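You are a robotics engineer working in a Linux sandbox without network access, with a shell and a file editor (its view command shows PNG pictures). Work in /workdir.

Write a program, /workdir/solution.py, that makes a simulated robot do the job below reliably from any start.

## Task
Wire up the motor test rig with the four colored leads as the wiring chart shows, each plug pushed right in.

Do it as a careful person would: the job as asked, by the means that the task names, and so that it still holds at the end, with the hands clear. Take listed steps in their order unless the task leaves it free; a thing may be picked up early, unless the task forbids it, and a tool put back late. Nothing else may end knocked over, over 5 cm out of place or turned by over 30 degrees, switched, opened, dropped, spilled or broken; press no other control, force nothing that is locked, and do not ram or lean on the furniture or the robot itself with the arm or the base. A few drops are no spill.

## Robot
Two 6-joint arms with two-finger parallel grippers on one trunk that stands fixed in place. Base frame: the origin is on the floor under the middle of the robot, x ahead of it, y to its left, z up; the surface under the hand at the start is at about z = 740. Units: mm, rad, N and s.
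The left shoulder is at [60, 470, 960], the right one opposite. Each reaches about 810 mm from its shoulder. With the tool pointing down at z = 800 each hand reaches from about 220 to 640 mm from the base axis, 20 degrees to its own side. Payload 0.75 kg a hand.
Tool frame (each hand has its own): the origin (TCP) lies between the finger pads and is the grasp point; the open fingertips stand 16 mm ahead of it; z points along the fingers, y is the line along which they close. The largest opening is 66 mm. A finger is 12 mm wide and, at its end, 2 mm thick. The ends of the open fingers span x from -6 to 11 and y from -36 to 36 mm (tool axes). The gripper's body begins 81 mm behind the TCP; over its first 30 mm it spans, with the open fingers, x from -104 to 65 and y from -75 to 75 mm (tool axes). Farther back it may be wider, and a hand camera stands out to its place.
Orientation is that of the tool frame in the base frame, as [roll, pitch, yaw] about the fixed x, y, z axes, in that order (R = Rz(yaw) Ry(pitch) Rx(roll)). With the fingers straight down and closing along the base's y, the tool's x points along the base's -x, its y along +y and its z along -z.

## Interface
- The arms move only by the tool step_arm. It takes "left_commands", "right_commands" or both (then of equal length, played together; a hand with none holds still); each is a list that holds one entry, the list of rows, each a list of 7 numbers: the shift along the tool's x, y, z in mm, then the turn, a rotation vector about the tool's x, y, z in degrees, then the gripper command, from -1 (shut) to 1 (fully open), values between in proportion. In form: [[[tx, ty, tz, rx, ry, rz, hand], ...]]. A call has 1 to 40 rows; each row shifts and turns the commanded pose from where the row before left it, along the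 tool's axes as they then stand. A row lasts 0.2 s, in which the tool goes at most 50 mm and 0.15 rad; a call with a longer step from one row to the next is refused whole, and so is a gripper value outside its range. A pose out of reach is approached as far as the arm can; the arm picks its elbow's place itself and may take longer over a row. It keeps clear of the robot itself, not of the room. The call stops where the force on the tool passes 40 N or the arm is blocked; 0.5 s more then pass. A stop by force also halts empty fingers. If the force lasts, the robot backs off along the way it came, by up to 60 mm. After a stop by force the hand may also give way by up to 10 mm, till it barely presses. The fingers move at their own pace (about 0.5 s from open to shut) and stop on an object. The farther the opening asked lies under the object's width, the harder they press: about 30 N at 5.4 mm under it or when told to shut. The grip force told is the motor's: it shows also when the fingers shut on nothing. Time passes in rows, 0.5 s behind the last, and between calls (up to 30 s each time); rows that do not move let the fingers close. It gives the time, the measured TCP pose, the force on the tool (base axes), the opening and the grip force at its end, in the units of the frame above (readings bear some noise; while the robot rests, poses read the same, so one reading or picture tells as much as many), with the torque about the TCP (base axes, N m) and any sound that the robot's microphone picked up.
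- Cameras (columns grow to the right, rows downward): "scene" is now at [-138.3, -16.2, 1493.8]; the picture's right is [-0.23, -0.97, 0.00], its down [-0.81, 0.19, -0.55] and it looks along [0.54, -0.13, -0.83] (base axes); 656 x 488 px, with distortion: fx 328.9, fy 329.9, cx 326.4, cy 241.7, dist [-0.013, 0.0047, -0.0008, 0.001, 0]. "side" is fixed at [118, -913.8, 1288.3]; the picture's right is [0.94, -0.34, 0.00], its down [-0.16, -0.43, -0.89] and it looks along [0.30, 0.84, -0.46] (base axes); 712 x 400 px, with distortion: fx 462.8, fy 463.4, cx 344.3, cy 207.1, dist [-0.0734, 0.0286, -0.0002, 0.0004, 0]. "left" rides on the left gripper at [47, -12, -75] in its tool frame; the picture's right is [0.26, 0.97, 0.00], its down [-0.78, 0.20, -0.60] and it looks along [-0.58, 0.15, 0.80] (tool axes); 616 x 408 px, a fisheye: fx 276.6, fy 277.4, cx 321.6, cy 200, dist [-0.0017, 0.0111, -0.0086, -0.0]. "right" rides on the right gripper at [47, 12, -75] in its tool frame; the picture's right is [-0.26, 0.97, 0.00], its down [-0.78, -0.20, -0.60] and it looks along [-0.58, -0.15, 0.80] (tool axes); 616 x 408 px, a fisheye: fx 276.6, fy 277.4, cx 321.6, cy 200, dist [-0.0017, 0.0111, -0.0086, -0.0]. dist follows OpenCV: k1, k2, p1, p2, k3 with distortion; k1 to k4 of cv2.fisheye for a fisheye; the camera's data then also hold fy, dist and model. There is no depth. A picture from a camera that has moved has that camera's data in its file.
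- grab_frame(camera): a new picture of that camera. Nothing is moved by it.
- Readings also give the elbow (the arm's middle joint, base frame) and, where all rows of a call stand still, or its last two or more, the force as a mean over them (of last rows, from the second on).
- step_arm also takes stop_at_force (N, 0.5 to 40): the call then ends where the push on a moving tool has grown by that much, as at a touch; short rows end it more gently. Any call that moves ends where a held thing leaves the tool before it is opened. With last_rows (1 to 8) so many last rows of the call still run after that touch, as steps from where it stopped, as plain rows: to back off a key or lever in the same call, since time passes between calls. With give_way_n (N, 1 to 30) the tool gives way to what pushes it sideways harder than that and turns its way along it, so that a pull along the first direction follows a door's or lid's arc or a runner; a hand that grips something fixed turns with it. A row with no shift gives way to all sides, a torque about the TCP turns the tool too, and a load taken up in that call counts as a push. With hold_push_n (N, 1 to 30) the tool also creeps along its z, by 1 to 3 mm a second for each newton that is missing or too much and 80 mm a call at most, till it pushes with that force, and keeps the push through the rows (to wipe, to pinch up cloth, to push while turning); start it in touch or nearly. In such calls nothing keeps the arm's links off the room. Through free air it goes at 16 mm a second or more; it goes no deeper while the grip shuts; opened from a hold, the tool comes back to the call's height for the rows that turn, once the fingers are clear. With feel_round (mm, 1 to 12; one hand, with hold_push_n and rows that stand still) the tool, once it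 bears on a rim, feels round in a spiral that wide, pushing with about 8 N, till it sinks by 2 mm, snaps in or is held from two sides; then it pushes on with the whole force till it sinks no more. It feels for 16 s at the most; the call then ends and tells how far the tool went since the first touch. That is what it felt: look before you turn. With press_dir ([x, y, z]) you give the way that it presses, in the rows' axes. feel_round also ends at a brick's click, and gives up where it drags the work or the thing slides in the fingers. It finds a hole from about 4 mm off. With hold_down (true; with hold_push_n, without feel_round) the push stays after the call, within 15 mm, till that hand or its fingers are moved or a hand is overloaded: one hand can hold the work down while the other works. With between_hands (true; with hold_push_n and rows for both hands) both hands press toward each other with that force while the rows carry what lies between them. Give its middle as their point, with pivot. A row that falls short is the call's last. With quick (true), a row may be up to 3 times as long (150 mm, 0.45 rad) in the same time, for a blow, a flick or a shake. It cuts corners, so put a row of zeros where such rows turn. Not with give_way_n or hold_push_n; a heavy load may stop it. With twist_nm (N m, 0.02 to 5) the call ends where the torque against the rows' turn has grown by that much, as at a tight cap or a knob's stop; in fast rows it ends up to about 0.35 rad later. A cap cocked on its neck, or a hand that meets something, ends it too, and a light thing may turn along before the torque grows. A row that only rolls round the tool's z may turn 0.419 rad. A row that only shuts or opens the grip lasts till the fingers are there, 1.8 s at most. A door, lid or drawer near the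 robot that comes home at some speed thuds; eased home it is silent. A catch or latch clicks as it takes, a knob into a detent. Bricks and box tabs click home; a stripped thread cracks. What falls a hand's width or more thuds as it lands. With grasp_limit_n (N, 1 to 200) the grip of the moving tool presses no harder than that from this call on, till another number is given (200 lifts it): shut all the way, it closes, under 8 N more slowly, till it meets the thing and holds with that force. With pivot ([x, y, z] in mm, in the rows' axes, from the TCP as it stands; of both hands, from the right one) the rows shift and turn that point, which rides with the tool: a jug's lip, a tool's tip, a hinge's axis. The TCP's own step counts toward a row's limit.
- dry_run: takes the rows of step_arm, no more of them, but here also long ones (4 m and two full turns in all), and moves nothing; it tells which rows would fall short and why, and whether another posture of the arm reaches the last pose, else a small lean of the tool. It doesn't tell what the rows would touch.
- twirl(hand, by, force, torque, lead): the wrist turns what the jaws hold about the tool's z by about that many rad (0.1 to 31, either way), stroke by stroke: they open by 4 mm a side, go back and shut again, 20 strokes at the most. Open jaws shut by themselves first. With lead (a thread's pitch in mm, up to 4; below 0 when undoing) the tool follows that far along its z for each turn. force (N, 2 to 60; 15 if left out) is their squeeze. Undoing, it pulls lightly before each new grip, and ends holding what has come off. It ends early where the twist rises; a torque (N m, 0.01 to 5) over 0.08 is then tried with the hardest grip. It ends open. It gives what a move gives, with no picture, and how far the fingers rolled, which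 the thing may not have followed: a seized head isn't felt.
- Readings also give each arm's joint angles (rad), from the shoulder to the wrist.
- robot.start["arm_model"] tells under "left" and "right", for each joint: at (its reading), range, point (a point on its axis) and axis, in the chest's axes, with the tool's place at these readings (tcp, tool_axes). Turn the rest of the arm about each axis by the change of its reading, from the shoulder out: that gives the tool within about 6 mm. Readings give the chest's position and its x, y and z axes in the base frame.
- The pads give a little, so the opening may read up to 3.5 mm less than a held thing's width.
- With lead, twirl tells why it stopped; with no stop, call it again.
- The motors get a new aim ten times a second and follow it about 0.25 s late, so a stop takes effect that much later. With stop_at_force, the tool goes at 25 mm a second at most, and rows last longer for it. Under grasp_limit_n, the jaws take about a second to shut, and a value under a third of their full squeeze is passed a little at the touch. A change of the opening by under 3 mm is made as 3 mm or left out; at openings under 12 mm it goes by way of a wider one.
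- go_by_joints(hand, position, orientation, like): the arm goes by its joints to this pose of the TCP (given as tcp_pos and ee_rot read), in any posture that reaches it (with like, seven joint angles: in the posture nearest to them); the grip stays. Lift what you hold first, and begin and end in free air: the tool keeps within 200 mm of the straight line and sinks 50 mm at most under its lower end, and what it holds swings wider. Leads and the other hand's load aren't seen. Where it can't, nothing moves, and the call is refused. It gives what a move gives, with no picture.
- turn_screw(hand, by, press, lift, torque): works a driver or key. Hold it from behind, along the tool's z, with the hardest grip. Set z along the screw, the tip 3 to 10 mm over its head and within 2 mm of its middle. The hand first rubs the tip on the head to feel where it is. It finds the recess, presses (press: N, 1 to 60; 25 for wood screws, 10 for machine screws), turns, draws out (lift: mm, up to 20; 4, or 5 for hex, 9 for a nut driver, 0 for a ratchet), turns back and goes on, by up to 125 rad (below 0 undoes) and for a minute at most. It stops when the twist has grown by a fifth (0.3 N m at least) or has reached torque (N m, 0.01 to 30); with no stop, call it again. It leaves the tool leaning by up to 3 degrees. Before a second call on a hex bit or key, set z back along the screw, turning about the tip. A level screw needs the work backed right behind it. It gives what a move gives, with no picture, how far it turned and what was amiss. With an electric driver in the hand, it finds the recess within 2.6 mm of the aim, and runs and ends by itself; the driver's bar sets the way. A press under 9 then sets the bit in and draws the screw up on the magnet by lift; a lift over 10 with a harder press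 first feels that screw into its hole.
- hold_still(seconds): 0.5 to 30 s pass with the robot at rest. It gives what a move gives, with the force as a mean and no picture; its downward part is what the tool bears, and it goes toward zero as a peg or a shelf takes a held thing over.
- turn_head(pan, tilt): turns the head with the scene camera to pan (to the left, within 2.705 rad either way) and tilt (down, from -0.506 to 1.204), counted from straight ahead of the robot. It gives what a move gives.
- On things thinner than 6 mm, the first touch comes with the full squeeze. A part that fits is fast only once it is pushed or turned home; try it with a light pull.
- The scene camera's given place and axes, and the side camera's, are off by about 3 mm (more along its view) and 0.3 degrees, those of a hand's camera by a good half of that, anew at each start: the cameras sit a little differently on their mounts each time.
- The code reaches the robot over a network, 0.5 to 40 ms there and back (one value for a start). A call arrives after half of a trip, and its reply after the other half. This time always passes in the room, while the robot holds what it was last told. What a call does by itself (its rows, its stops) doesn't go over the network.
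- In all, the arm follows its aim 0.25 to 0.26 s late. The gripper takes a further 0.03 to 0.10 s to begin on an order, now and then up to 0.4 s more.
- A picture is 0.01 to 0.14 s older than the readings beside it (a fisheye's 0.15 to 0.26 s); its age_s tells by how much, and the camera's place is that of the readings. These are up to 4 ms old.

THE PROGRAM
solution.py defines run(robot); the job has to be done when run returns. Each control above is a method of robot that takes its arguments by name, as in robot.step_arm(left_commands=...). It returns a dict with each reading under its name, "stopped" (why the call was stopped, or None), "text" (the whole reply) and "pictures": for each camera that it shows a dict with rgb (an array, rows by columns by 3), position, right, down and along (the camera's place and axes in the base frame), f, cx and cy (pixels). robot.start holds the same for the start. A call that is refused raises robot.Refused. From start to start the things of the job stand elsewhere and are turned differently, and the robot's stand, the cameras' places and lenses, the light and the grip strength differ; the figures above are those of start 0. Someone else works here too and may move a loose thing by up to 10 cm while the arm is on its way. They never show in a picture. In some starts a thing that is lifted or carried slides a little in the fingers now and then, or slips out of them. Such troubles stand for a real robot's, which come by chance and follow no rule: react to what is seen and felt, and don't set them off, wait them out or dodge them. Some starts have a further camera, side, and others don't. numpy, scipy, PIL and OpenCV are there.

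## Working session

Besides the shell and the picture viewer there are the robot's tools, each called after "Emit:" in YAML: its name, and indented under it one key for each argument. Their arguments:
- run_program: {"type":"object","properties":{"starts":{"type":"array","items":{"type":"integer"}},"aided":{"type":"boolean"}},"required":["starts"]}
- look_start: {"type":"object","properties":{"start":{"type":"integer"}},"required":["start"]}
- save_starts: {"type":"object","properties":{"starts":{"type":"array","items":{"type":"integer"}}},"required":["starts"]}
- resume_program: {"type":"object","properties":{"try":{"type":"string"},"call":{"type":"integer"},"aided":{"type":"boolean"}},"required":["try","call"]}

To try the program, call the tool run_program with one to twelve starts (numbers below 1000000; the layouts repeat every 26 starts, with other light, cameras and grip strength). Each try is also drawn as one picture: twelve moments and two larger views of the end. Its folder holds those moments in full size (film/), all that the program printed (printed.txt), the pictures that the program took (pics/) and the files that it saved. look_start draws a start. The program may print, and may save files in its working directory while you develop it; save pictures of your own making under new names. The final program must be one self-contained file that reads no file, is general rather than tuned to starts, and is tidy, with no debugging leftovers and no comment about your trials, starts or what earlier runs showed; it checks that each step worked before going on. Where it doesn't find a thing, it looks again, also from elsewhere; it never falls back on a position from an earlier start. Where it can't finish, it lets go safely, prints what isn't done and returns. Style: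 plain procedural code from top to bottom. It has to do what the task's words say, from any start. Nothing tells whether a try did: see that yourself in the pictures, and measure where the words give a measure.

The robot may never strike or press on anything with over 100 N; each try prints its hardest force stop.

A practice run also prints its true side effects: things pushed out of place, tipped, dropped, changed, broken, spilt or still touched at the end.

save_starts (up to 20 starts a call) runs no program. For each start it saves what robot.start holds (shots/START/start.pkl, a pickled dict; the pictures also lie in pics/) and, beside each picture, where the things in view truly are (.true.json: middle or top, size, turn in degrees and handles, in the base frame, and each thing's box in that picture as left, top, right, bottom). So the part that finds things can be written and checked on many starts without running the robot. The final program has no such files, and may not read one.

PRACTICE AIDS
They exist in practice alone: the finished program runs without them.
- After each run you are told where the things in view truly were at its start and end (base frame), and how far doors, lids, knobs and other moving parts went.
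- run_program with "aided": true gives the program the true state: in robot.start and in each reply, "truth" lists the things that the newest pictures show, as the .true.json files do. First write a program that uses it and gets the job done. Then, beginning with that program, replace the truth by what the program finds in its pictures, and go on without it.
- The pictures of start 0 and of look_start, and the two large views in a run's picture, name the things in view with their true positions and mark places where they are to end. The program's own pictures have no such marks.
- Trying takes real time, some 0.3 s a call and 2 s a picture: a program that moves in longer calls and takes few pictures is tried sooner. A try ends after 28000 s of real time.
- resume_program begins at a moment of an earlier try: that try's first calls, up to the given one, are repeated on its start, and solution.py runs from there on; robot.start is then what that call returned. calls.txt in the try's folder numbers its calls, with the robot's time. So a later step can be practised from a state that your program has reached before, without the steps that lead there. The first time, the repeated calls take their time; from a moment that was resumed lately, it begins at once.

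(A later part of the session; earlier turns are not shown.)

```bash
cd /workdir && sed -n 286,690p src/d_job.py
```

```text
def plan_move(bot, rig, colour, plugs, ways):
    """What to do next with a lead: a plug, the hand that takes it and where it goes; None if nothing will do."""
    pairs = [(plug, socket) for plug in plugs for socket in ways if ways[socket]]
    direct = [plan_direct(bot, rig, plug, socket, ways[socket]) for plug, socket in pairs]

    def burden(plug, socket):
        way = np.linalg.norm(plug.p - socket_pose(rig, socket)[0])
        return way / 100 + 5 * covered(rig, plug.p) + min(plug.crowding / 8, 3) + 4 * ramp(plug.score, 1, 0.6)

    def other_end(plug, socket):
        cost = sum(min(move.cost, 8) + 0.8 * burden(*pair) for pair, move in zip(pairs, direct)
                   if pair[0] is not plug and pair[1] != socket)
        # The lead should neither cross itself nor come to lie over its other plug.
        here = socket_pose(rig, socket)[0][1]
        for other, there in itertools.product(plugs, rig.wiring[colour]):
            if other is not plug and there != socket:
                side = np.sign(other.p[1] - plug.p[1])
                cost += 3 * (side * (socket_pose(rig, there)[0][1] - here) < 0) + 3 * ramp(side * (other.p[1] - here), 50, 20)
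        return cost

    best, least, detour = None, np.inf, 3.5 + 2 * rig.relays[colour]
    for (plug, socket), move in sorted(zip(pairs, direct), key=lambda entry: burden(*entry[0])):
        besides = burden(plug, socket) + other_end(plug, socket) + 6 * marks_near(plug.mapped_at, rig.mishaps, colour)
        if not may_take(rig, colour, plug):
            continue
        if min(ways[socket].values())[0] + detour < min(move.cost, least - besides):
            relay = plan_relay(bot, rig, colour, plug, socket, ways[socket])
            relay.cost += detour
            move = min(move, relay, key=lambda option: option.cost)
        if move.cost + besides < least:
            best, least = move, move.cost + besides
    return best


def may_take(rig, colour, plug):
    """A plug is left alone if taking it has gone wrong twice; if it lies under other leads, tugs come first."""
    lies_free = plug.score > SURE and covered(rig, plug.mapped_at) < 0.95
    return marks_near(plug.mapped_at, rig.mishaps, colour) < 2 and (lies_free or rig.tugs[colour] >= 2)


def plan_tug(bot, rig, colour, plugs):
    """The easiest way to pinch a lead's cable and draw its loose end to a free place; None if there is none."""
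    anchor, room = anchor_of(rig, colour), laying_cost(rig, colour).astype(np.float32)
    places = rig.map.places[::10, ::10].reshape(-1, 3)
    socket = np.mean([socket_pose(rig, s)[0] for s in free_sockets(rig, colour)], 0)
    tied = sum(cable * (other in tied_leads(rig, colour)) for other, cable in rig.map.cables.items())
    tied = cv2.dilate(ramp(cv2.blur(tied, (3, 3)), 0.25, 0.5), np.ones((7, 7)))

    def at(image, points):
        return sample(image, (points - rig.map.places[0, 0])[..., 1::-1] / 2).max(0)

    best = None
    for spot in cable_spots(rig, colour, plugs):
        ends = [plug.p - spot.p for plug in plugs if plug.score > SURE or np.linalg.norm(plug.p - spot.p) < 130]
        end = min(ends, key=np.linalg.norm, default=np.zeros(3))
        shift = places - spot.p
        trailing = places + np.linalg.norm(end) * unit(end - shift)
        pushed = ramp(unit(shift) @ unit(end), 0, 1) * ramp(np.linalg.norm(end), 35, 100)
        way = spot.p + np.linspace(0.1, 1, 14)[:, None, None] * shift
        cost = sum(at(room, points[None]) for points in (places, places + end, trailing)) / 2
        cost += 2 * covered(rig, places - shift / 2) + 12 * at(tied, way) + 6 * pushed
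        cost += np.abs(np.linalg.norm(shift, axis=1) - 110) / 25 + np.linalg.norm(places - socket, axis=1) / 200
        cost += crowding(rig, spot) / 6 + 6 * covered(rig, spot.p) - 8 * spot.score
        if anchor is not None:
            reach = max(spot.length - 10, np.linalg.norm(spot.p - anchor))
            cost[np.linalg.norm(places - anchor, axis=1) > reach] = np.inf
        for (first, *grasp), k in itertools.product(easiest_grasps(bot, rig, spot), np.argsort(cost)[:25]):
            if first + cost[k] < (best.cost if best else np.inf):
                laid = SimpleNamespace(p=places[k], heading=spot.heading)
                total = first + cost[k] + strain(bot.arms[grasp[0]], rig, [grasp_pose(laid, *grasp[1:])])
                if total < (best.cost if best else np.inf):
                    best = make_move(total, spot, *grasp, lay_at=laid)
    return best


def choose_lead(rig, loose):
    """The lead to go on with: a begun one, or else one that lies near its sockets and will bury no loose plugs."""
    def cost(colour):
        free = free_sockets(rig, colour)
        ways = [np.linalg.norm(plug.p - socket_pose(rig, s)[0]) for plug in loose[colour] for s in free]
        buried = sum(under_loop(rig, colour, np.array([plug.p for plug in plugs])).min()
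                     for other, plugs in loose.items() if other != colour and plugs)
        begun = 8 * (len(free) == 1) + 5 * (rig.relays[colour] + rig.tugs[colour] > 0)
        return np.mean(ways or 600) / 100 + min(buried, 1) - begun + 3 * max(rig.failures[colour] - 2, 0)

    return min(loose, key=cost)


# ---------------------------------------------------------------- taking and laying down

def hover(bot, rig, colour, move, find):
    """Brings the open hand over the move's target; returns the target as it is seen from there, or None."""
    print(' plan', move.hand, move.target.p, round(np.degrees(move.target.heading)), 'tilt', move.tilt, move.backward, move.socket, (move.lay_at.p, round(np.degrees(move.lay_at.heading))) if move.lay_at else move.roll, round(move.cost, 1))  #D
    park(bot, rig, OTHER[move.hand])
    p, R = grasp_pose(move.target, move.tilt, move.backward)
    bot.arms[move.hand].grip = OPEN / 33 - 1
    if not travel(bot, rig, move.hand, p - HOVER * R[:, 2], R):
        return None
    TAG[0] = ('hover' if find is plug_on_table else 'cable', colour, move.target)  #D
    return find(look(bot, move.hand), colour, move.target, 50)


def approach(bot, rig, colour, plugs, sockets):
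    """Brings a hand over one of the plugs; returns the move that suits it as it is seen from there."""
    ways = {socket: ways_to_plug_in(bot, rig, socket) for socket in sockets}
    for _ in range(4):
        move = plan_move(bot, rig, colour, plugs, ways)
        if not move:
            break
        plug, seen = move.target, hover(bot, rig, colour, move, plug_on_table)
        if not seen:
            rig.in_vain.append((colour, plug.mapped_at))
            return None
        as_planned = np.linalg.norm((seen.p - plug.p)[:2]) < 25 and abs(wrap(seen.heading - plug.heading)) < 0.35
        if as_planned and leeway(bot.arms[move.hand], *grasp_pose(seen, move.tilt, move.backward)) > -0.02:
            move.target, move.mapped_at = seen, plug.mapped_at
            return move
        plug.p, plug.heading = np.r_[seen.p[:2], plug.p[2]], seen.heading
    rig.mishaps += [(colour, plug.mapped_at) for plug in plugs]
    return None


def close_in(bot, colour, move, find):
    """Goes down toward the target in two steps and follows it; returns the two views of it, or None."""
    looks = []
    for back in (55, 26):
        p, R = grasp_pose(move.target, move.tilt, move.backward)
        if not settle(bot, move.hand, p - back * R[:, 2], R, 3):
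            return None
        TAG[0] = ('near' if find is plug_on_table else 'cable', colour, move.target)  #D
        view = look(bot, move.hand)
        seen = find(view, colour, move.target, 20)
        if not seen or abs(wrap(seen.heading - move.target.heading)) > 0.5:
            return None
        move.target = seen
        looks.append((view, seen))
    return looks


def pinch(bot, move):
    """Sets the fingertips on the table beside the target and shuts them; returns the opening, or None."""
    hand, target = move.hand, move.target
    p, R = grasp_pose(target, move.tilt, move.backward)
    if not touch_down(bot, hand, p, R, 8):
        return None
    # The table's height tells how far along the line of sight the target lies.
    tcp, T = measured(bot, hand)
    height = (tcp + T @ HEEL)[2] + PLUG_HALF
    rise = height - target.p[2]
    target.p = np.r_[(target.p + (rise - 0.4 * np.clip(rise, -6, 6)) * target.sight)[:2], height]
    p, R = grasp_pose(target, move.tilt, move.backward)
    if not (nudge(bot, hand, p + 6 * UP, R) and nudge(bot, hand, p + 3 * UP, R)
            and settle(bot, hand, p + 0.3 * UP, R, (3, 3, 1.6), 4) and set_fingers(bot, hand, 0)):
        return None
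    print('   grip', bot.reply[hand + '_opening'], bot.reply[hand + '_gripper_force'], measured(bot, hand)[0] - p, force_on(bot, hand))  #D
    return bot.reply[hand + '_opening']


def square_up(bot, move):
    """Grips a plug that stands on an edge afresh with the hand rolled, so that it turns flat; returns its axes."""
    hand, middle, (p, R) = move.hand, move.target.p, measured(bot, move.hand)
    axes = level = rot_z(move.target.heading)
    for roll in (0.33, -0.33):
        turn = rot(roll * level[:, 0])
        q, Q = middle + turn @ (p - middle) + 1.5 * UP, turn @ R
        if HELD + 2 < bot.reply[hand + '_opening'] < HELD + 5 and leeway(bot.arms[hand], q, Q) > -0.02:
            axes = turn @ level
            if set_fingers(bot, hand, 18) and all(nudge(bot, hand, q + h * UP, Q, free=h > 0) for h in (5, 3, 0)):
                set_fingers(bot, hand, 0)
            print('   square', roll, bot.reply[hand + '_opening'], measured(bot, hand)[0] - q, force_on(bot, hand))  #D
    return axes


def take(bot, rig, colour, move):
    """Takes the plug under the hand and lifts it; returns its pose in the tool's frame, or None."""
    hand, looks = move.hand, close_in(bot, colour, move, plug_on_table)
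    if not looks:
        return None
    others = [other for other in TINT if other != colour or not move.backward]
    cables = cables_in_the_way(looks, others, move)
    if any(cables.values()): print('   in the way', {c: n for c, n in cables.items() if n})  #D
    if sum(cables.values()) > (12 if rig.tugs[colour] < 2 else 60):
        rig.in_the_way = max(cables, key=cables.get)
        return None
    if not pinch(bot, move):
        return None
    axes = square_up(bot, move)
    tcp, T = measured(bot, hand)
    if abs(bot.reply[hand + '_opening'] - HELD) > 0.8:
        return None
    if not (nudge(bot, hand, tcp + 50 * UP, T, free=False) and holds_plug(bot, hand)):
        return None
    tied = [other for other in tied_leads(rig, colour) if other != 'black']   # black doesn't show on the fingers
    TAG[0] = ('lifted', colour)  #D
    caught = tied and caught_cables(look(bot, hand), tied)
    if caught:
        print('   caught', caught)  #D
        rig.in_the_way = caught[0]
        nudge(bot, hand, tcp + 3 * UP, T, free=False)
        return None
    return (move.target.p - tcp) @ T * [1, 0, 1], T.T @ axes


def let_go(bot, hand):
    """Opens the fingers and draws them clear of the plug."""
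    p, R = measured(bot, hand)
    set_fingers(bot, hand, OPEN)
    return nudge(bot, hand, p + 15 * UP - 20 * R[:, 2], R, free=False)


def lay_down(bot, rig, hand, p, R):
    done = travel(bot, rig, hand, p + 50 * UP, R) and touch_down(bot, hand, p, R, 7)
    done = done and nudge(bot, hand, measured(bot, hand)[0] + 2 * UP, R, free=False)
    return let_go(bot, hand) and done


def tug(bot, rig, colour, plugs):
    """Draws a lead by its cable till a plug that can't be taken where it is lies free; True if it was drawn."""
    move = plan_tug(bot, rig, colour, plugs)
    if not move:
        print('RESULT no tug')  #D
        return False
    mapped_at, hand = move.target.p, move.hand
    move.target = hover(bot, rig, colour, move, cable_on_table)
    looks = move.target and close_in(bot, colour, move, cable_on_table)
    clear = looks and sum(cables_in_the_way(looks, tied_leads(rig, colour), move).values()) < 30
    drawn = bool(clear and (pinch(bot, move) or 0) > 0.8)
    if drawn:
        p, R = measured(bot, hand)
        way = np.linspace(p, p + move.lay_at.p - mapped_at, 8) + 14 * UP
        drawn = all(nudge(bot, hand, point, R, free=False) and np.linalg.norm(measured(bot, hand)[0] - point) < 11
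                    for point in way)
    if bot.arms[hand].grip < -0.9:
        let_go(bot, hand)
    if not drawn:
        rig.mishaps.append((colour, mapped_at))
    print('RESULT tug', drawn)  #D
    return drawn


def draw_along(bot, rig, move):
    """Lifts the lead and carries it along the lane till its other end lies free before the controller's middle."""
    hand, middle = move.hand, rig.boxes['controller'][0][1]
    side = np.sign(socket_pose(rig, move.socket)[0][1] - middle)
    for height, x, tilt in itertools.product((220, 170, 120), rig.map.lane + np.array([30, 60, 0]), (0.4, 0.2, 0.6)):
        y = middle + side * np.sqrt(LEAD ** 2 - (height - 20) ** 2)
        poses = [(np.array([x, y + part * (measured(bot, hand)[0][1] - y), TABLE + height]),
                  tool_axes(-part * HANDS[hand], tilt)) for part in (0.6, 0)]
        if all(leeway(bot.arms[hand], *pose) > 0.1 for pose in poses):
            print('   draw', height, x, tilt)  #D
            return all(travel(bot, rig, hand, *pose) for pose in poses)
    return True


# ---------------------------------------------------------------- plugging in

# A hand is turned by some degrees from how it reads. So a job has the socket's axes twice:
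# as that hand sees them (R) and as it has to move along them (axes).

def note_socket(job, view, hole, R):
    tcp = view['tool'][0]
    job.hole, job.R = tcp + job.axes @ R.T @ (hole - tcp), R


def socket_in(job, view):
    """The pose in which a view of the job's hand should show the socket."""
    tcp = view['tool'][0]
    return tcp + job.R @ job.axes.T @ (job.hole - tcp), job.R


def at_socket(job, p, T):
    """The reading with which the hand has this pose in the socket's frame."""
    return job.hole + job.axes @ p, job.R @ T


def find_socket(bot, rig, job):
    """Looks at the box from above its face and notes where the socket is; returns the view, or None."""
    name, (p, R) = job.socket[0], socket_pose(rig, job.socket)
    last = rig.seen.get((job.hand, name))
    for aside in (0, 25 * HANDS[job.hand]):
        if not travel(bot, rig, job.hand, p + R @ (OVER_SOCKET + [0, aside, 0]), R @ tool_axes(0, job.tilt, job.roll)):
            return None
        TAG[0] = ('box', job.socket, last or rig.boxes[name])  #D
        view = look(bot, job.hand)
        foot, Q, share = box_from_hand(view, name, *(last or rig.boxes[name]), rig.filled)
        print('   box', job.socket[1], (foot + Q @ socket_offset(job.socket) - p) @ R, np.degrees(rotvec(R.T @ Q)), round(share, 2))  #D
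        if share > 0.5:
            if last:   # a push may have shifted the box
                turned = rot_z(heading_of(Q) - heading_of(last[1])) @ R
                rig.boxes[name], rig.holds = (rig.boxes[name][0] + (foot - last[0]) * [1, 1, 0], turned), {}
            rig.seen[job.hand, name], job.axes = (foot, Q), rig.boxes[name][1]
            note_socket(job, view, foot + Q @ socket_offset(job.socket), Q)
            return view
    return None


def pin_place(bot, job):
    """Where the tip of the held plug's pin is in the socket's frame."""
    p, T = measured(bot, job.hand)
    return (p - job.hole) @ job.axes + T @ (job.held[0] + job.held[1] @ PIN_TIP) @ job.R


def around_pin(job, depth, aside=(0, 0), pitch=0.0, yaw=0.0):
    """The hand's pose in the socket's frame with the pin at this depth, in line or leaning about the mouth."""
    lean = rot([0, pitch, yaw])
    T = lean @ rot_y(-0.03) @ rot([job.roll, 0, 0]) @ job.held[1].T
    return [depth / 2, *aside] + lean[:, 0] * depth / 2 - T @ (job.held[0] + job.held[1] @ PIN_TIP), T


def pin_pose(job, *place, **lean):
    return at_socket(job, *around_pin(job, *place, **lean))


def look_at_pin(bot, job, span, over_mat):
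    """Measures the held plug and its socket in one picture; False if either isn't seen."""
    view = look(bot, job.hand)
    LOG[-1]['tag'] = ('socket', job.colour, job.socket, *socket_in(job, view), job.held, span)  #D
    plug_share = 1
    if over_mat or job.colour != 'black':   # before a dark box, a black plug's outline isn't sure
        held, plug_share = plug_in_hand(view, job.colour, job.held)
        # An unsure fit that puts the pin close under the fingers is likelier wrong than right.
        if plug_share < 0.65 and (held[0] + held[1] @ PIN_TIP)[0] > -22:
            print('   askew', held[0] + held[1] @ PIN_TIP, round(plug_share, 2))  #D
            return False
        job.held = held
    tcp, T = view['tool']
    plug = tcp + T @ job.held[0], T @ job.held[1]
    hole, R, share = socket_from_hand(view, job.socket, *socket_in(job, view), plug, span)
    moved = (hole - socket_in(job, view)[0]) @ R  #D
    if share > 0.55:
        note_socket(job, view, hole, R)
    print('   socket moved', moved, round(share, 2), 'tip', job.held[0] + job.held[1] @ PIN_TIP, round(plug_share, 2), 'at', pin_place(bot, job))  #D
    return share > 0.55 and plug_share > 0.4 and holds_plug(bot, job.hand)


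def has_room(bot, rig, job, depth):
    """Whether the hand can hold the pin at this depth; the rig is known as the head camera sees it."""
    p, T = around_pin(job, depth)
    hole, R = socket_pose(rig, job.socket)
    return leeway(bot.arms[job.hand], *at_socket(job, p, T)) > -0.05 and clearance(rig, hole + R @ p, R @ T) > 0


def line_up(bot, rig, job, stage):
    """Brings the pin close before the hole in three stages with a look at each; a failed look goes one back."""
    for attempt in range(7):
        depth, span = ((-70, 14), (-22, 6), (-8, 3))[stage]
        # From afar, the socket shows between the fingers only with the hand a little to the side.
        aside = job.aim + [HANDS[job.hand] * (depth + 8) * (0.22, 0.22, 0.36, 0.08)[attempt % 4], 0]
        if not (has_room(bot, rig, job, depth) and has_room(bot, rig, job, 12)):
            print('   strained')  #D
            return False
        if not all(nudge(bot, job.hand, *pin_pose(job, depth - back, aside)) for back in (6, 0)):
            return False
        seen = look_at_pin(bot, job, span, stage == 0)
        if not holds_plug(bot, job.hand) or seen and stage == 2:
            return seen
        stage = stage + 1 if seen else max(stage - 1, 0)
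    return False


def rock(bot, job, push):
    """Pushes or pulls the plug while the hand rocks about the pin, so that the pin doesn't bind."""
    depth = pin_place(bot, job)[0]
    sway = (0.07 if depth < 9 else 0.045) * np.sin(np.linspace(0, 2 * np.pi, 13))
    done = press_through(bot, job.hand, [pin_pose(job, depth, job.aim, a, job.yaw) for a in sway], push * job.axes[:, 0])
    job.aim = np.clip((job.aim + pin_place(bot, job)[1:]) / 2, (-10, -1.2), (10, 1.2))
    print('     push', push, pin_place(bot, job), force_on(bot, job.hand) @ job.R, truth(bot, job))  #D
    return done


def ease_off(bot, hand):
    send(bot, hand, [pressing(bot.arms[hand], *measured(bot, hand), np.zeros(3))])


def feed_pin(bot, job):
    """Feeds the pin gently into the hole; False if it meets the box's face instead."""
    hand = job.hand
    for depth in (-5.5, -4.6, -4, -3.4, -2.8, -2.2):
        if not nudge(bot, hand, *pin_pose(job, depth, job.aim)):
            return False
        miss = np.linalg.norm(pin_place(bot, job)[1:] - job.aim)
        if depth > -5 and miss < 0.7:
            break
    if miss > 2.5:
        print('     off aim', pin_place(bot, job))  #D
        return False
    note(bot, bot.robot.hold_still(seconds=0.5))
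    rest = force_on(bot, hand)
    trace = [str(pin_place(bot, job))]  #D
    for depth in np.arange(1.5, 14, 2):
        if not nudge(bot, hand, *pin_pose(job, depth, job.aim), free=False, still=2):
            return False
        trace.append('%.1f:%.0f' % (pin_place(bot, job)[0], (force_on(bot, hand) - rest) @ job.R[:, 0]))  #D
        if (rest - force_on(bot, hand)) @ job.axes[:, 0] > 4.5 and pin_place(bot, job)[0] < depth - 1.5:
            break
    print('     in', job.aim, ' '.join(trace), pin_place(bot, job), truth(bot, job))  #D
    first = pin_place(bot, job)[0]
    inside = min(first + 3.5, 8.5)
    for push in (5, 7, 7, 9, 9):
        if first < -3 or pin_place(bot, job)[0] > inside or not rock(bot, job, push):
            break
    depth, *aside = pin_place(bot, job)
    return depth > inside and np.linalg.norm(aside) < 6
```

```bash
cd /workdir && cat src/b_arm.py; grep -n "" runs/056_start313/dbg.txt | awk -F: '$1>0' | grep -n -E "==|RESULT|tug|stop|STOP|box" | tail -70 | cut -c1-220
```

```text
# ---------------------------------------------------------------- the arms

def make_arm(start, hand):
    model = start['arm_model'][hand]
    points = np.array(model['point'] + [model['tcp']]) @ np.array(start['chest axes'])
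    shoulder, elbow, wrist, tcp = points[[1, 3, 5, 7]] + start['chest position']
    return SimpleNamespace(
        shoulder=shoulder, links=np.linalg.norm([elbow - shoulder, wrist - elbow, tcp - wrist], axis=1),
        lead=JOINT_LEAD.copy(), command=None, camera=None, grip=1.0, parked=False)


def joints_for(arm, p, R):
    """Waist, shoulder, elbow, forearm roll, wrist pitch and wrist roll for a pose of the tool."""
    upper, fore, tool = arm.links
    w = p - tool * R[:, 2] - arm.shoulder
    waist = np.arctan2(w[1], w[0])
    elbow = np.arccos(np.clip((w @ w - upper ** 2 - fore ** 2) / (2 * upper * fore), -1, 1))
    shoulder = (np.arctan2(np.hypot(w[0], w[1]), w[2])
                - np.arctan2(fore * np.sin(elbow), upper + fore * np.cos(elbow)))
    M = (rot_z(waist) @ rot_y(shoulder + elbow)).T @ R
    return np.array([waist, shoulder, elbow, np.arctan2(M[1, 2], M[0, 2]),
                     np.arccos(np.clip(M[2, 2], -1, 1)), np.arctan2(M[2, 1], -M[2, 0])])


def pose_for(arm, q):
    upper = rot_z(q[0]) @ rot_y(q[1])
    fore = upper @ rot_y(q[2])
    tool = fore @ rot_z(q[3]) @ rot_y(q[4]) @ rot_z(q[5])
    return arm.shoulder + arm.links @ np.array([upper[:, 2], fore[:, 2], tool[:, 2]]), tool


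def leads_at(arm, q):
    """The joints' leads in a posture: the shoulder's sag and friction grow as the arm reaches out."""
    out = arm.links[:2] @ np.sin([q[1], q[1] + q[2]])
    return arm.lead - np.outer([87e-6 * out, 17e-6 * out], np.eye(6)[1])


def spring_for(arm, q, force):
    """By how much the joints' commands have to be wound up for a force at the tool."""
    levers = np.array([pose_for(arm, q + d)[0] - pose_for(arm, q)[0] for d in 1e-5 * np.eye(6)]) * 100
    return levers @ force / JOINT_STIFFNESS


def pressing(arm, p, R, force):
    """The command with which the tool, held at this pose, presses with about this force."""
    q = joints_for(arm, p, R)
    leads, spring = leads_at(arm, q), spring_for(arm, q, force)
    return pose_for(arm, q + spring + np.clip(np.mean(leads, 0) + spring, *leads))


def leeway(arm, p, R):
    """How far a pose is from the arm's limits, its singular postures and the trunk; below 0 it won't do."""
    q = joints_for(arm, p, R)
    reach = np.linalg.norm(p - arm.links[2] * R[:, 2] - arm.shoulder)
    off_trunk = ((p + HAND_CORNERS @ R.T)[:, ::2] - TRUNK).max(1).min()
    return min((arm.links[0] + arm.links[1] - 14 - reach) / 100, (reach - 190) / 100, off_trunk / 100,
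               1.35 - q[1], q[4] - 0.2, 2.0 - q[4], max(1.6 - abs(q[3]), -0.01), 2.1 - abs(q[3]), 2.9 - abs(q[5]))


def clearance(rig, p, R, points=HAND_POINTS):
    """Distance from the hand to the things of the rig and to the chart behind it."""
    blocks = blocks_of(rig) + [('controller', (210, -250, 0), (400, 250, 400))]
    placed = points @ R.T + p
    local = {name: (placed - at) @ axes for name, (at, axes) in rig.boxes.items()}
    least = np.inf
    for name, low, high in blocks:
        out = np.maximum(low - local[name], local[name] - high)
        inside = np.minimum(out.max(1), 0)
        least = min(least, (np.linalg.norm(np.maximum(out, 0), axis=1) + inside).min())
    return least


def body_of(arm, p, R):
    """Points on the hand, the wrist and the forearm for a pose of the tool."""
    q = joints_for(arm, p, R)
    fore = rot_z(q[0]) @ rot_y(q[1] + q[2])
    forearm = grid([-25, 25], [-25, 25], np.linspace(0, -arm.links[1], 8)) @ fore.T - arm.links[2] * R[:, 2]
    return p + np.vstack([np.vstack([HAND_POINTS, WRIST_POINTS]) @ R.T, forearm])


def measured(bot, hand):
    return (np.array(bot.reply[hand + '_tcp_pos'], float),
            Rotation.from_euler('xyz', bot.reply[hand + '_ee_rot']).as_matrix())


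def force_on(bot, hand):
    return np.array(bot.reply.get(hand + '_mean force', bot.reply[hand + '_contact_force']))


def holds_plug(bot, hand):
    return bot.arms[hand].grip < -0.9 and bot.reply[hand + '_opening'] > HELD - 3


def note(bot, reply):
    bot.reply = reply
    bot.snaps += 'snap' in reply['text']
    bot.pops += 'pop' in reply['text']


def send(bot, hand, poses, still=0, step=35.0, **options):
    """Commands the tool through the poses, then rests; False if the robot stopped on the way."""
    arm = bot.arms[hand]
    arm.parked = False
    track = [arm.command]
    for p, R in poses:
        p0, R0 = track[-1]
        turn = rotvec(R0.T @ R)
        n = int(np.ceil(max(np.linalg.norm(p - p0) / step, np.linalg.norm(turn) / 0.13, 0.5)))
        track += [(p0 + (p - p0) * i / n, R0 @ rot(turn * i / n)) for i in range(1, n + 1)]
    track += [track[-1]] * still
    for first in range(0, len(track) - 1, 40):
        part = track[first:first + 41]
        rows = [np.r_[(p - p0) @ R0, np.degrees(rotvec(R0.T @ R)), arm.grip].tolist()
                for (p0, R0), (p, R) in zip(part, part[1:])]
        note(bot, bot.robot.step_arm(**{hand + '_commands': [rows]}, **options))
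        arm.command = part[-1]
        extra = [l for l in bot.reply['text'].split('\n') if not l.startswith(('left', 'right', 'chest', 'head ', 't:', 'stops so'))]  #D
        if extra: print('   !', hand, round(bot.reply['t']), [e[:200] for e in extra])  #D
        if bot.reply['stopped']:
            arm.command = measured(bot, hand)
            return False
    return True


def set_fingers(bot, hand, opening):
    bot.arms[hand].grip = opening / 33 - 1
    return send(bot, hand, [], still=4)


def nudge(bot, hand, p, R, free=True, still=0):
    """A short, exact move: each joint's command leads by what its friction takes, as learnt in free air."""
    arm = bot.arms[hand]
    now, goal = joints_for(arm, *measured(bot, hand)), joints_for(arm, p, R)
    way, (low, high) = wrap(goal - now), leads_at(arm, goal)
    resting = np.clip(wrap(joints_for(arm, *arm.command) - now), 0.85 * low + 0.15 * high, 0.15 * low + 0.85 * high)
    lead = np.where(way > 0.001, high, np.where(way < -0.001, low, resting))
    done = send(bot, hand, [pose_for(arm, goal + lead)], still, step=20)
    if done and free:
        short = wrap(goal - joints_for(arm, *measured(bot, hand)))
        usual = np.clip(short, -0.015, 0.015)
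        change = arm.lead - JOINT_LEAD + usual * (np.abs(way) > 0.001) * np.where([way < 0, way > 0], 0.75, 0.5)
        bias = np.clip(np.mean(change, 0), -0.016, 0.016)
        spread = np.clip((change[1] - change[0]) / 2, -LEAD_SPREAD, LEAD_SPREAD)
        arm.lead = JOINT_LEAD + bias + np.outer([-1, 1], spread)
        # What friction can't explain is a command that the robot has cut short at the end of its reach.
        arm.command = pose_for(arm, goal + lead - (short - usual) - (np.mean(change, 0) - bias))
    NUDGES.append((hand, free, way, wrap(goal - joints_for(arm, *measured(bot, hand))), measured(bot, hand)[0] - p, arm.lead - JOINT_LEAD))  #D
    return done


def settle(bot, hand, p, R, within=1.5, tries=3):
    for _ in range(tries):
        if not nudge(bot, hand, p, R):
            return False
        miss = measured(bot, hand)[0] - p
        if np.linalg.norm(miss / within) < 1:
            break
    return np.linalg.norm(miss) < 12


def touch_down(bot, hand, p, R, doubt):
    """Lowers the fingertips till they touch, which is expected near p and at most doubt above it."""
    if not (settle(bot, hand, p + (doubt + 4) * UP, R, 2) and nudge(bot, hand, p + doubt * UP, R, still=2)):
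        return False
    bearing = min(force_on(bot, hand)[2], 5)
    for height in np.arange(doubt - 2.5, -24, -2.5):
        if not nudge(bot, hand, p + height * UP, R, free=False, still=2):
            return False
        if measured(bot, hand)[0][2] > p[2] + height + 1.2 and force_on(bot, hand)[2] > bearing + 3:
            break
    print('   down', measured(bot, hand)[0] - p, height, force_on(bot, hand), round(bearing, 1))  #D
    return True


def press_through(bot, hand, poses, force):
    """Leads the tool through close-set poses while it presses with a force."""
    arm = bot.arms[hand]
    track = np.array([joints_for(arm, *pose) for pose in poses])
    low, high = leads_at(arm, track[0])
    leads = (high + low) / 2 + (high - low) / 2 * np.tanh(np.diff(track, axis=0) / 0.0006)
    aims = track + np.vstack([leads[:1], leads]) + spring_for(arm, track[0], force)
    return send(bot, hand, [pose_for(arm, aim) for aim in aims], step=45)


def path_through(stations):
    """Close-set poses through stations given as x, y, z, heading, tilt and roll."""
    poses = []
    for a, b in zip(stations, stations[1:]):
        n = int(np.ceil(max(np.linalg.norm((b - a)[:3]) / 32, np.linalg.norm((b - a)[3:]) / 0.11) - 0.01))
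        poses += [(s[:3], tool_axes(*s[3:])) for s in np.linspace(a, b, n + 1)[1:]]
    return poses


def travel(bot, rig, hand, p, R):
    """Goes to a pose in free air by the lowest way that keeps off the boxes and the arm's limits."""
    arm = bot.arms[hand]
    points = HAND_AND_PLUG_POINTS if holds_plug(bot, hand) else HAND_POINTS
    other = cKDTree(body_of(bot.arms[OTHER[hand]], *measured(bot, OTHER[hand])))

    def station(p, R):
        angles, waist = tool_angles(R), joints_for(arm, p, R)[0]
        return np.r_[p, waist + wrap(angles[0] - waist), angles[1:]]

    def margin(p, R):
        apart = other.query(body_of(arm, p, R))[0].min()
        return min(leeway(arm, p, R) + 0.05, (clearance(rig, p, R, points) - 18) / 100, (apart - 50) / 100)

    begin, end = station(*arm.command), station(p, R)
    enough = min(0, margin(*arm.command), margin(p, R)) - 0.01
    best = None
    for height, tilt in itertools.product((85, 130, 185, 240), (None, 0.15, 0.0, 0.4)):
        over = np.array([begin, end])
        over[:, 2] = np.maximum(over[:, 2], TABLE + height)
        middle = [] if tilt is None else [np.r_[np.mean(over, 0)[:4], tilt, 0]]
        poses = path_through([begin, over[0], *middle, over[1], end]) or [(p, R)]
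        worst = min(margin(*pose) for pose in poses)
        if best is None or worst > best[0]:
            best = worst, poses
        if worst >= enough:
            break
    if best[0] < enough or height > 130 or tilt is not None: print('   path', hand, round(best[0], 2), round(enough, 2), height, tilt)  #D
    return send(bot, hand, best[1])


def park(bot, rig, hand):
    """Takes the hand out of the head camera's view and out of the other hand's way."""
    arm = bot.arms[hand]
    if arm.parked:
        return
    pose = np.array([290, 430 * HANDS[hand], 1000.0]), tool_axes(0, 0.1)
    if rig.boxes:
        arm.parked = travel(bot, rig, hand, *pose)
    else:
        arm.parked = send(bot, hand, [pose], step=45)

201:201:   box IN- [-7.4 -4.9  3.2] [0.1 1.2 0.8] 0.86
204:204:RESULT not in False
205:205:== yellow 746 [(array([412., 236.]), -10, 1.09), (array([386., 150.]), -10, 1.05)]
212:212:RESULT relay
214:214:== yellow 790 [(array([ 324., -118.]), -60, 1.11), (array([394., 170.]), 40, 1.05)]
222:222:   box M2 [-10.6  -4.1  -4.2] [ 2.8 -0.2 -3.9] 0.94
238:238:   box M2 [ -7.5 -11.6  -3.7] [ 3.8 -0.9 -0. ] 0.92
240:240:RESULT in M2
241:241:== yellow 880 [(array([ 254., -130.]), 120, 1.1)]
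248:248:   box OUT A [-10.4  -6.5  -3.2] [ 1.6  3.2 -4.3] 0.86
266:266:   box OUT A [-10.1  -7.7  -2.4] [ 0.9  3.3 -5.1] 0.84
268:268:RESULT in OUT A
269:269:== black 993 [(array([446., -64.]), 0, 1.08), (array([270., -40.]), 130, 0.63)]
276:276:   box IN- [-13.4  -7.1   1. ] [ 3.4  0.6 -1.7] 0.65
294:294:   box IN- [-9.7 -7.4 -3.9] [ 1.8  4.3 -3.9] 0.79
296:296:RESULT in IN-
297:297:== black 1102 [(array([310.,  26.]), 60, 1.08)]
303:303:RESULT not taken
304:304:== black 1118 [(array([310.,  24.]), 60, 1.06)]
312:312:   box - [-8.6 -1.2  1.1] [ 0.6 -0.8  1. ] 0.66
331:331:   box - [ -1.8 -28.5   8.1] [ 4.  -2.1 -3.2] 0.38
332:332:   box - [11.8 13.4 -1.7] [ 1.  -0.7 -6.5] 0.61
340:340:RESULT not in True
342:342:== black 1261 [(array([376., 148.]), -170, 1.25)]
347:347:RESULT not taken
348:348:== black 1282 [(array([376., 148.]), -170, 1.24)]
354:354:RESULT not taken
355:355:== black 1304 [(array([376., 148.]), -170, 1.25)]
362:362:RESULT tug False
363:363:== black 1331 [(array([380., 148.]), -170, 1.21)]
367:367:RESULT tug False
368:368:== black 1342 [(array([380., 148.]), -170, 1.22)]
373:373:RESULT tug False
374:374:== black 1356 [(array([380., 148.]), -170, 1.23)]
384:384:   box - [-7.5 -3.6  1.6] [ 0.7 -0.1  0.4] 0.72
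400:400:   box - [-7.6 -3.8  1.9] [ 0.7 -0.6  0.5] 0.64
408:408:RESULT not in True
410:410:== black 1496 [(array([314.,  66.]), -110, 1.01)]
414:414:RESULT not taken
415:415:== black 1512 [(array([314.,  68.]), -110, 1.04)]
422:422:RESULT not taken
423:423:== black 1533 [(array([298.,  64.]), -110, 1.08)]
430:430:RESULT tug False
431:431:   ! left 1563 ['stopped in row 12 (left hand): the force on the tool passed its limit at 40 N (the readings are from after the stop); the commanded pose is now the measured one']
432:432: box supply [438.6 212.6 740. ] -34 0.48
433:433: box supply [459.2 207.8 740. ] -40 0.82
434:434: box controller [459.2 -15.5 740. ] -17 0.81
435:435:== black 1572 [(array([300.,  66.]), -110, 1.08)]
440:440:RESULT tug False
441:441:== black 1594 [(array([298.,  64.]), -110, 1.12)]
446:446:RESULT tug False
447:447:== black 1613 [(array([298.,  64.]), -110, 1.16)]
454:454:   box - [-11.7  -8.5  -2.8] [0.7 1.3 0.5] 0.66
480:480:   box - [-0.8  1.3 -3.7] [ 0.8  0.9 -4.1] 0.61
501:501:RESULT not in True
504:504:== black 1840 [(array([316., -16.]), -60, 1.14)]
511:511:   box - [-12.5  -7.1   0.6] [ 0.5  1.3 -0.2] 0.44
512:512:   box - [-10.4  -8.   -3.1] [1.9 2.6 1.6] 0.65
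534:534:   box - [-6.  -3.2 -2.8] [ 0.9  1.2 -1.5] 0.6
552:552:   box - [-11.1  -4.   -0.7] [1.5 2.3 0.1] 0.67
554:554:RESULT in -
555:555:== final 2014
556:556:   box - [-10.  -10.3  -2.8] [0.5 2.  0.6] 0.87
558:558:   box + [ -9.6 -11.6  -2.7] [0.1 1.8 0.3] 0.85
560:560:   box IN+ [-5.2 -3.   0.2] [-0.3 -2.2  0. ] 0.87
562:562:   box IN- [-6.2 -2.7  2.4] [ 0.1 -2.6  0.5] 0.89
564:564:   box OUT A [-7.2 -3.2  1.6] [ 0.5 -2.3  0.5] 0.91
566:566:   box OUT B [-8.3 -8.8 -4.3] [ 1.4 -0.2 -4.8] 0.92
568:568:   box M1 [-12.3  -3.6  -1.7] [ 2.4 -1.3 -3.7] 0.92
570:570:   box M2 [-13.5  -2.2  -0.9] [-0.1 -0.6 -5.6] 0.95
```

```bash
cd /workdir && sed -n 410,446p runs/056_start313/dbg.txt | cut -c1-260; python sv.py 056 313 1490 1620; cat sv.py | head -40; grep -n -E "\b15[2-7][0-9]" runs/056_start313/calls.txt | head -60
```

```text
== black 1496 [(array([314.,  66.]), -110, 1.01)]
 plan left [314.   66.  745.5] -110 tilt 0.45 False ('supply', '-') 0 0.5
   table black ['[290.9  59.2 738.4] -96 m1.43 s0.65 r0.6 p0.12', '[287.9  78.2 742.3] -159 m1.43 s0.42 r0.0 p0.00', '[292.9  63.8 743.9] -92 m1.40 s0.49 r0.0 p0.00']
   table black ['[301.9  48.2 739.6] -148 m1.69 s0.45 r0.0 p-0.00', '[297.3  64.1 739. ] -89 m1.35 s0.45 r0.6 p0.02', '[296.7  63.5 738. ] -85 m1.32 s0.42 r-0.6 p0.05']
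RESULT not taken
== black 1512 [(array([314.,  68.]), -110, 1.04)]
 plan left [314.   68.  745.5] -110 tilt 0.45 False ('supply', '-') 0 0.5
   table black ['[310.2  84.2 744.7] -141 m1.77 s0.58 r0.0 p-0.00', '[293.8  83.  746.1] -157 m1.57 s0.47 r0.0 p0.00', '[312.3  83.5 744.5] -148 m1.53 s0.46 r-0.6 p0.03']
 plan left [310.2  84.2 745.5] -141 tilt 0.45 False ('supply', '-') 0 0.5
   table black ['[288.1  90.9 742.9] -148 m1.83 s0.48 r0.0 p0.00', '[285.1  87.6 738.8] -146 m1.70 s0.48 r-0.6 p0.07', '[288.1  89.5 741. ] -147 m1.66 s0.44 r0.6 p0.06']
   table black ['[280.4  81.2 742.6] -161 m1.92 s0.42 r0.0 p-0.00']
   table black ['[276.   72.4 742.6] -99 m1.75 s0.44 r0.6 p0.08', '[277.9  70.7 744.3] -101 m1.68 s0.42 r0.0 p0.28']
RESULT not taken
== black 1533 [(array([298.,  64.]), -110, 1.08)]
 plan left [326.  116.  745.5] -150 tilt 0.25 False None (array([290. ,   0. , 745.5]), -150) 6.5
   cable black ['[317.  122.  745.5] -150 s0.88', '[347.  126.  745.5] -200 s0.73']
   cable black ['[317.  118.  745.5] -150 s0.90', '[347.  122.  745.5] -200 s0.39']
   cable black ['[317.  117.  745.5] -150 s0.94', '[344.  121.  745.5] -190 s0.43']
   down [-1.  -0.2 -1.5] -4.5 [-3.8  4.9 11.1] 2.4
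   grip 0.3 25.7 [ 1.2  0.1 -1. ] [-0.   2.4  3.4]
RESULT tug False
   ! left 1563 ['stopped in row 12 (left hand): the force on the tool passed its limit at 40 N (the readings are from after the stop); the commanded pose is now the measured one']
 box supply [438.6 212.6 740. ] -34 0.48
 box supply [459.2 207.8 740. ] -40 0.82
 box controller [459.2 -15.5 740. ] -17 0.81
== black 1572 [(array([300.,  66.]), -110, 1.08)]
 plan left [348.  128.  745.5] -160 tilt 0.4 True None (array([310. , 160. , 745.5]), -160) 15.6
   cable black ['[346.  129.  745.5] -160 s0.91', '[319.  115.  745.5] -150 s0.77']
   cable black ['[345.  129.  745.5] -160 s0.92', '[370.  124.  745.5] -230 s0.57']
   cable black ['[345.  130.  745.5] -160 s0.94', '[318.  116.  745.5] -150 s0.53']
RESULT tug False
== black 1594 [(array([298.,  64.]), -110, 1.12)]
 plan left [338.  220.  745.5] -120 tilt 0.25 False None (array([290. , 120. , 745.5]), -120) 25.2
   cable black ['[330.  123.  745.5] -160 s0.36', '[338.  220.  745.5] -130 s0.00']
   cable black ['[328.  126.  745.5] -160 s0.87', '[362.  125.  745.5] -210 s0.38']
   cable black ['[328.  125.  745.5] -160 s0.90', '[362.  124.  745.5] -210 s0.37']
RESULT tug False
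056_start311 black 421 not taken | right [430. -178. 745.5] -20 tilt 0.55 False |  p-0.00', '[421.5 -185.7 741.4] -20 m2.51 s0.75 r0.0 p0.24'] | in the way {'blue': 17, 'yello
056_start311 black 436 not taken | right [430. -178. 745.5] -20 tilt 0.55 False | p-0.00', '[419.5 -186. 738.8] -22 m2.49 s0.65 r-0.6 p-0.00'] | in the way {'blue': 35}
056_start312 yellow 471 doubt M2 | right [410. -40. 745.5] -10 tilt 0.35 False | 0 p-0.00', '[406.8 -42.4 740.3] -8 m2.90 s0.91 r0.0 p-0.00'] | grip 9.9 
056_start313 black 497 not taken | right [306. -190. 745.5] -80 tilt 0.25 False | 0 p0.00', '[296.4 -189.5 745.6] -86 m2.56 s0.79 r0.0 p0.28'] | in the way {'blue': 51}
056_start313 black 512 not taken | right [306. -190. 745.5] -80 tilt 0.25 False |  p0.25', '[296.5 -192.6 745.5] -85 m2.50 s0.67 r-0.6 p0.04'] | in the way {'blue': 45}
056_start313 black 564 not in True | right [396. -114. 745.5] -40 tilt 0.45 False |  p-0.00', '[387.6 -120.8 744.3] -41 m2.60 s0.73 r0.0 p0.24'] | grip 9.9 
056_start313 inspect ('controller', not in False |  |  | 
056_start313 inspect ('controller', not in False |  |  | 
056_start313 black 1102 not taken | left [310. 26. 745.5] 60 tilt 0.35 False | 0.6 p0.31', '[298.5 10.8 751.2] 83 m2.28 s0.46 r0.0 p-0.00'] | in the way {'red': 6, 'black':
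056_start313 black 1118 not in True | left [310. 24. 745.5] 60 tilt 0.35 False | -0.6 p0.28', '[302.4 16.9 751.5] 66 m2.07 s0.40 r0.6 p0.27'] | in the way {'red': 4, 'black': grip 9.9 
056_start313 black 1261 not taken | left [376. 148. 745.5] -170 tilt 0.25 False | table black [] | 
056_start313 black 1282 not taken | left [376. 148. 745.5] -170 tilt 0.25 False | 0 p-0.00', '[374.9 154.8 746.2] 25 m0.65 s0.42 r0.0 p-0.00'] | in the way {'black': 16}
056_start313 black 1304 tug False | left [422. 164. 745.5] -20 tilt 0.25 False | '[419. 139. 745.5] -40 s0.94', '[396. 145. 745.5] 10 s0.39'] | grip 0.0 
056_start313 black 1331 tug False | left [444. 152. 745.5] -50 tilt 0.4 False | '[431. 114. 745.5] -0 s0.82', '[441. 133. 745.5] -50 s0.72'] | 
056_start313 black 1342 tug False | left [414. 106. 745.5] -140 tilt 0.55 True | 422. 110. 745.5] -150 s0.92', '[398. 91. 745.5] -130 s0.44'] | 
056_start313 black 1356 not in True | left [385.1 152.5 745.5] 20 tilt 0.45 False | table black ['[392. 148.7 752.6] 5 m2.18 s0.46 r0.6 p0.04'] | in the way {'red': 21} grip 9.9 
056_start313 black 1496 not taken | left [314. 66. 745.5] -110 tilt 0.45 False | 0.6 p0.02', '[296.7 63.5 738.] -85 m1.32 s0.42 r-0.6 p0.05'] | 
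056_start313 black 1512 not taken | left [310.2 84.2 745.5] -141 tilt 0.45 False | .6 p0.08', '[277.9 70.7 744.3] -101 m1.68 s0.42 r0.0 p0.28'] | 
056_start313 black 1533 tug False | left [326. 116. 745.5] -150 tilt 0.25 False | 17. 117. 745.5] -150 s0.94', '[344. 121. 745.5] -190 s0.43'] | grip 0.3 
056_start313 black 1572 tug False | left [348. 128. 745.5] -160 tilt 0.4 True | 45. 130. 745.5] -160 s0.94', '[318. 116. 745.5] -150 s0.53'] | 
056_start313 black 1594 tug False | left [338. 220. 745.5] -120 tilt 0.25 False | 28. 125. 745.5] -160 s0.90', '[362. 124. 745.5] -210 s0.37'] | 
056_start313 black 1613 not in True | left [298. 64. 745.5] -110 tilt 0.45 False | 6 p0.21', '[288.7 66.8 745.4] -105 m2.57 s0.51 r0.0 p-0.00'] | grip 9.9 
056_start315 red 99 doubt IN+ | left [436. 6. 745.5] -30 tilt 0.45 False | 0 p-0.01', '[426.2 -8.5 750.5] -28 m2.91 s0.85 r0.6 p-0.02'] | grip 10.0
056_start315 yellow 554 not taken | left [382. 186. 745.5] -30 tilt 0.25 False | 0 p-0.00', '[379.6 174.7 744.9] -34 m2.89 s0.85 r0.0 p0.00'] | in the way {'red': 28}
056_start316 yellow 368 not taken | right [362. 114. 745.5] 20 tilt 0.55 False | r0.0 p0.00', '[352. 114.3 747.8] 19 m3.07 s1.00 r0.0 p0.01'] | in the way {'red': 33}
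056_start316 black 782 not in True | left [278. -46. 745.5] -120 tilt 0.62 False |  p-0.00', '[271.8 -45.7 742.3] -112 m2.44 s0.73 r0.0 p0.27'] | grip 9.9  strained
056_start317 black 406 not taken | right [336. -164. 745.5] 30 tilt 0.12 False | .6 p0.03', '[328.5 -165.6 750.3] 31 m2.49 s0.82 r0.0 p0.21'] | in the way {'blue': 53}
056_start321 yellow 428 not taken | left [312. 220. 745.5] -20 tilt 0.12 False | .0 p0.22', '[314.5 219.4 746.5] -22 m2.93 s0.86 r0.0 p0.00'] | in the way {'red': 63}
056_start321 yellow 487 not taken | left [310. 218. 745.5] 50 tilt 0.25 False | 0.0 p-0.00', '[312.7 217.3 748.] 53 m3.00 s1.00 r0.0 p0.00'] | in the way {'red': 30}
056_start321 yellow 501 not taken | left [310. 218. 745.5] 50 tilt 0.25 False | 0 p-0.00', '[312.8 217.5 747.6] 53 m3.02 s0.98 r0.0 p-0.00'] | in the way {'red': 41}
056_start321 yellow 552 not taken | right [370. 6. 745.5] 10 tilt 0.45 False | 0.0 p-0.00', '[366.4 -0.8 753.9] 4 m2.86 s0.89 r-0.6 p0.00'] | in the way {'blue': 114}
056_start321 yellow 567 not taken | right [368. 6. 745.5] 10 tilt 0.45 False | r0.0 p0.00', '[366.5 -0.5 754.1] 4 m2.93 s0.95 r-0.6 p0.00'] | in the way {'blue': 90}
056_start321 yellow 890 not taken | right [364. 0. 745.5] -10 tilt 0.45 False | 0 p-0.00', '[365.5 -5.8 754.3] -19 m2.97 s0.95 r-0.6 p0.02'] | in the way {'blue': 120}
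056_start321 yellow 905 not taken | right [364. 0. 745.5] -10 tilt 0.45 False | 0 p-0.00', '[365. -5.7 754.8] -18 m2.98 s0.96 r-0.6 p-0.00'] | in the way {'blue': 144}
056_start324 red 97 not taken | right [446. -94. 745.5] -20 tilt 0.25 False | 6 p0.01', '[444.8 -95.2 746.3] -21 m2.85 s0.76 r0.0 p-0.00'] | in the way {'blue': 158}
056_start324 blue 208 not taken | right [470. -116. 745.5] -20 tilt 0.45 False | 6 p0.08', '[473.8 -121.8 738.6] -26 m2.71 s0.73 r0.0 p0.01'] | in the way {'red': 59}
056_start324 red 226 not taken | right [474. -96. 745.5] 0 tilt 0.45 False | .0 p-0.01', '[471.6 -97.1 745.2] 5 m2.49 s0.76 r-0.6 p0.01'] | in the way {'blue': 141}
056_start324 blue 243 not taken | right [470. -116. 745.5] -20 tilt 0.45 False |  p0.01', '[472.5 -121.2 741.6] -27 m2.65 s0.71 r-0.6 p0.07'] | in the way {'red': 62}
056_start324 red 258 not taken | right [474. -96. 745.5] 0 tilt 0.45 False | -0.6 p0.04', '[474.1 -96.8 745.7] 7 m2.43 s0.76 r0.0 p0.26'] | in the way {'blue': 165}
056_start324 blue 313 not taken | right [432. -146. 745.5] -20 tilt 0.45 False | p-0.01', '[438.2 -151.1 742.5] -22 m2.71 s0.79 r-0.6 p0.25'] | in the way {'red': 72}
056_start324 red 328 not taken | right [436. -124. 745.5] 10 tilt 0.45 False | 0 p-0.00', '[435.7 -125.7 746.5] 16 m2.48 s0.76 r0.0 p0.27'] | in the way {'blue': 139}
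056_start324 blue 344 not taken | right [432. -146. 745.5] -20 tilt 0.45 False | 0 p0.01', '[431.3 -147.7 745.] -19 m2.77 s0.75 r0.0 p-0.00'] | in the way {'red': 75}
056_start324 red 359 not taken | right [436. -124. 745.5] 10 tilt 0.45 False | 0 p-0.00', '[438.2 -126. 742.7] 18 m2.60 s0.80 r-0.6 p0.04'] | in the way {'blue': 132}
056_start324 blue 426 not in True | right [367.9 -148.9 745.5] 70 tilt 0.35 False |  p-0.00', '[364.8 -151.3 743.9] 70 m2.65 s0.82 r0.0 p-0.00'] | in the way {'red': 43} grip 9.9  ! right 457 ['stopped in row 1
"survey crops: python sv.py RUN S [first last]"
from lv import *
L=load(f'{sys.argv[1]}_start{sys.argv[2]}'); ims=[]
S=[(i,e) for i,e in enumerate(L) if e['tag'][0]=='survey']
if len(sys.argv)>3: S=[x for x in S if float(sys.argv[3])<=x[1]['reply']['t']<=float(sys.argv[4])]
y0=None
for i,e in S[:16]:
    v=view_of(e)
    if y0 is None: y0=box_from_above(v,'controller')[0][1]
    places,col,seen=top_view(v,np.arange(660,130,-1.6),np.arange(y0+390,y0-390,-1.6),745.5)
    im=np.ascontiguousarray(np.clip(col*min(2.2,190/np.percentile(col,85)),0,255).astype(np.uint8)); cv2.putText(im,f"{i} t{e['reply']['t']:.0f}",(3,14),0,.5,(255,255,0),1); ims.append(im)
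mont(ims,'/workdir/v/a.png',4)
1184:1184 1520.5 s hold_still
1185:1185 1520.5 s grab_frame
1186:1186 1522.4 s step_arm
1187:1187 1523.4 s hold_still
1188:1188 1523.4 s grab_frame
1189:1189 1524.6 s step_arm
1190:1190 1525.6 s hold_still
1191:1191 1525.6 s grab_frame
1192:1192 1532.3 s step_arm
1193:1193 1533.3 s hold_still
1194:1194 1533.3 s grab_frame
1195:1195 1539.9 s step_arm
1196:1196 1540.9 s hold_still
1197:1197 1540.9 s grab_frame
1198:1198 1542.5 s step_arm
1199:1199 1543.5 s hold_still
1200:1200 1543.5 s grab_frame
1201:1201 1544.5 s step_arm
1202:1202 1545.5 s hold_still
1203:1203 1545.5 s grab_frame
1204:1204 1546.6 s step_arm
1205:1205 1547.7 s step_arm
1206:1206 1548.8 s step_arm
1207:1207 1549.9 s step_arm
1208:1208 1551.0 s step_arm
1209:1209 1552.2 s step_arm
1210:1210 1553.3 s step_arm
1211:1211 1554.2 s step_arm
1212:1212 1555.1 s step_arm
1213:1213 1555.8 s step_arm
1214:1214 1557.3 s step_arm
1215:1215 1559.2 s step_arm
1216:1216 1560.4 s step_arm
1217:1217 1563.2 s step_arm
1218:1218 1564.2 s hold_still
1219:1219 1564.2 s grab_frame
1220:1220 1570.1 s step_arm
1221:1221 1571.2 s turn_head
1222:1222 1572.2 s hold_still
1223:1223 1572.2 s grab_frame
1520:1520 2005.6 s step_arm
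1521:1521 2007.6 s step_arm
1522:1522 2008.7 s step_arm
1523:1523 2009.8 s step_arm
1524:1524 2010.8 s hold_still
1525:1525 2010.8 s grab_frame
1526:1526 2013.4 s step_arm
1527:1527 2014.4 s hold_still
1528:1528 2014.4 s grab_frame
1529:1529 2016.8 s step_arm
1530:1530 2017.9 s hold_still
1531:1531 2017.9 s grab_frame
1532:1532 2019.1 s step_arm
1533:1533 2020.1 s hold_still
1534:1534 2020.1 s grab_frame
1535:1535 2023.3 s step_arm
1536:1536 2024.3 s hold_still
1537:1537 2024.3 s grab_frame
1538:1538 2026.1 s step_arm
1539:1539 2027.1 s hold_still
```

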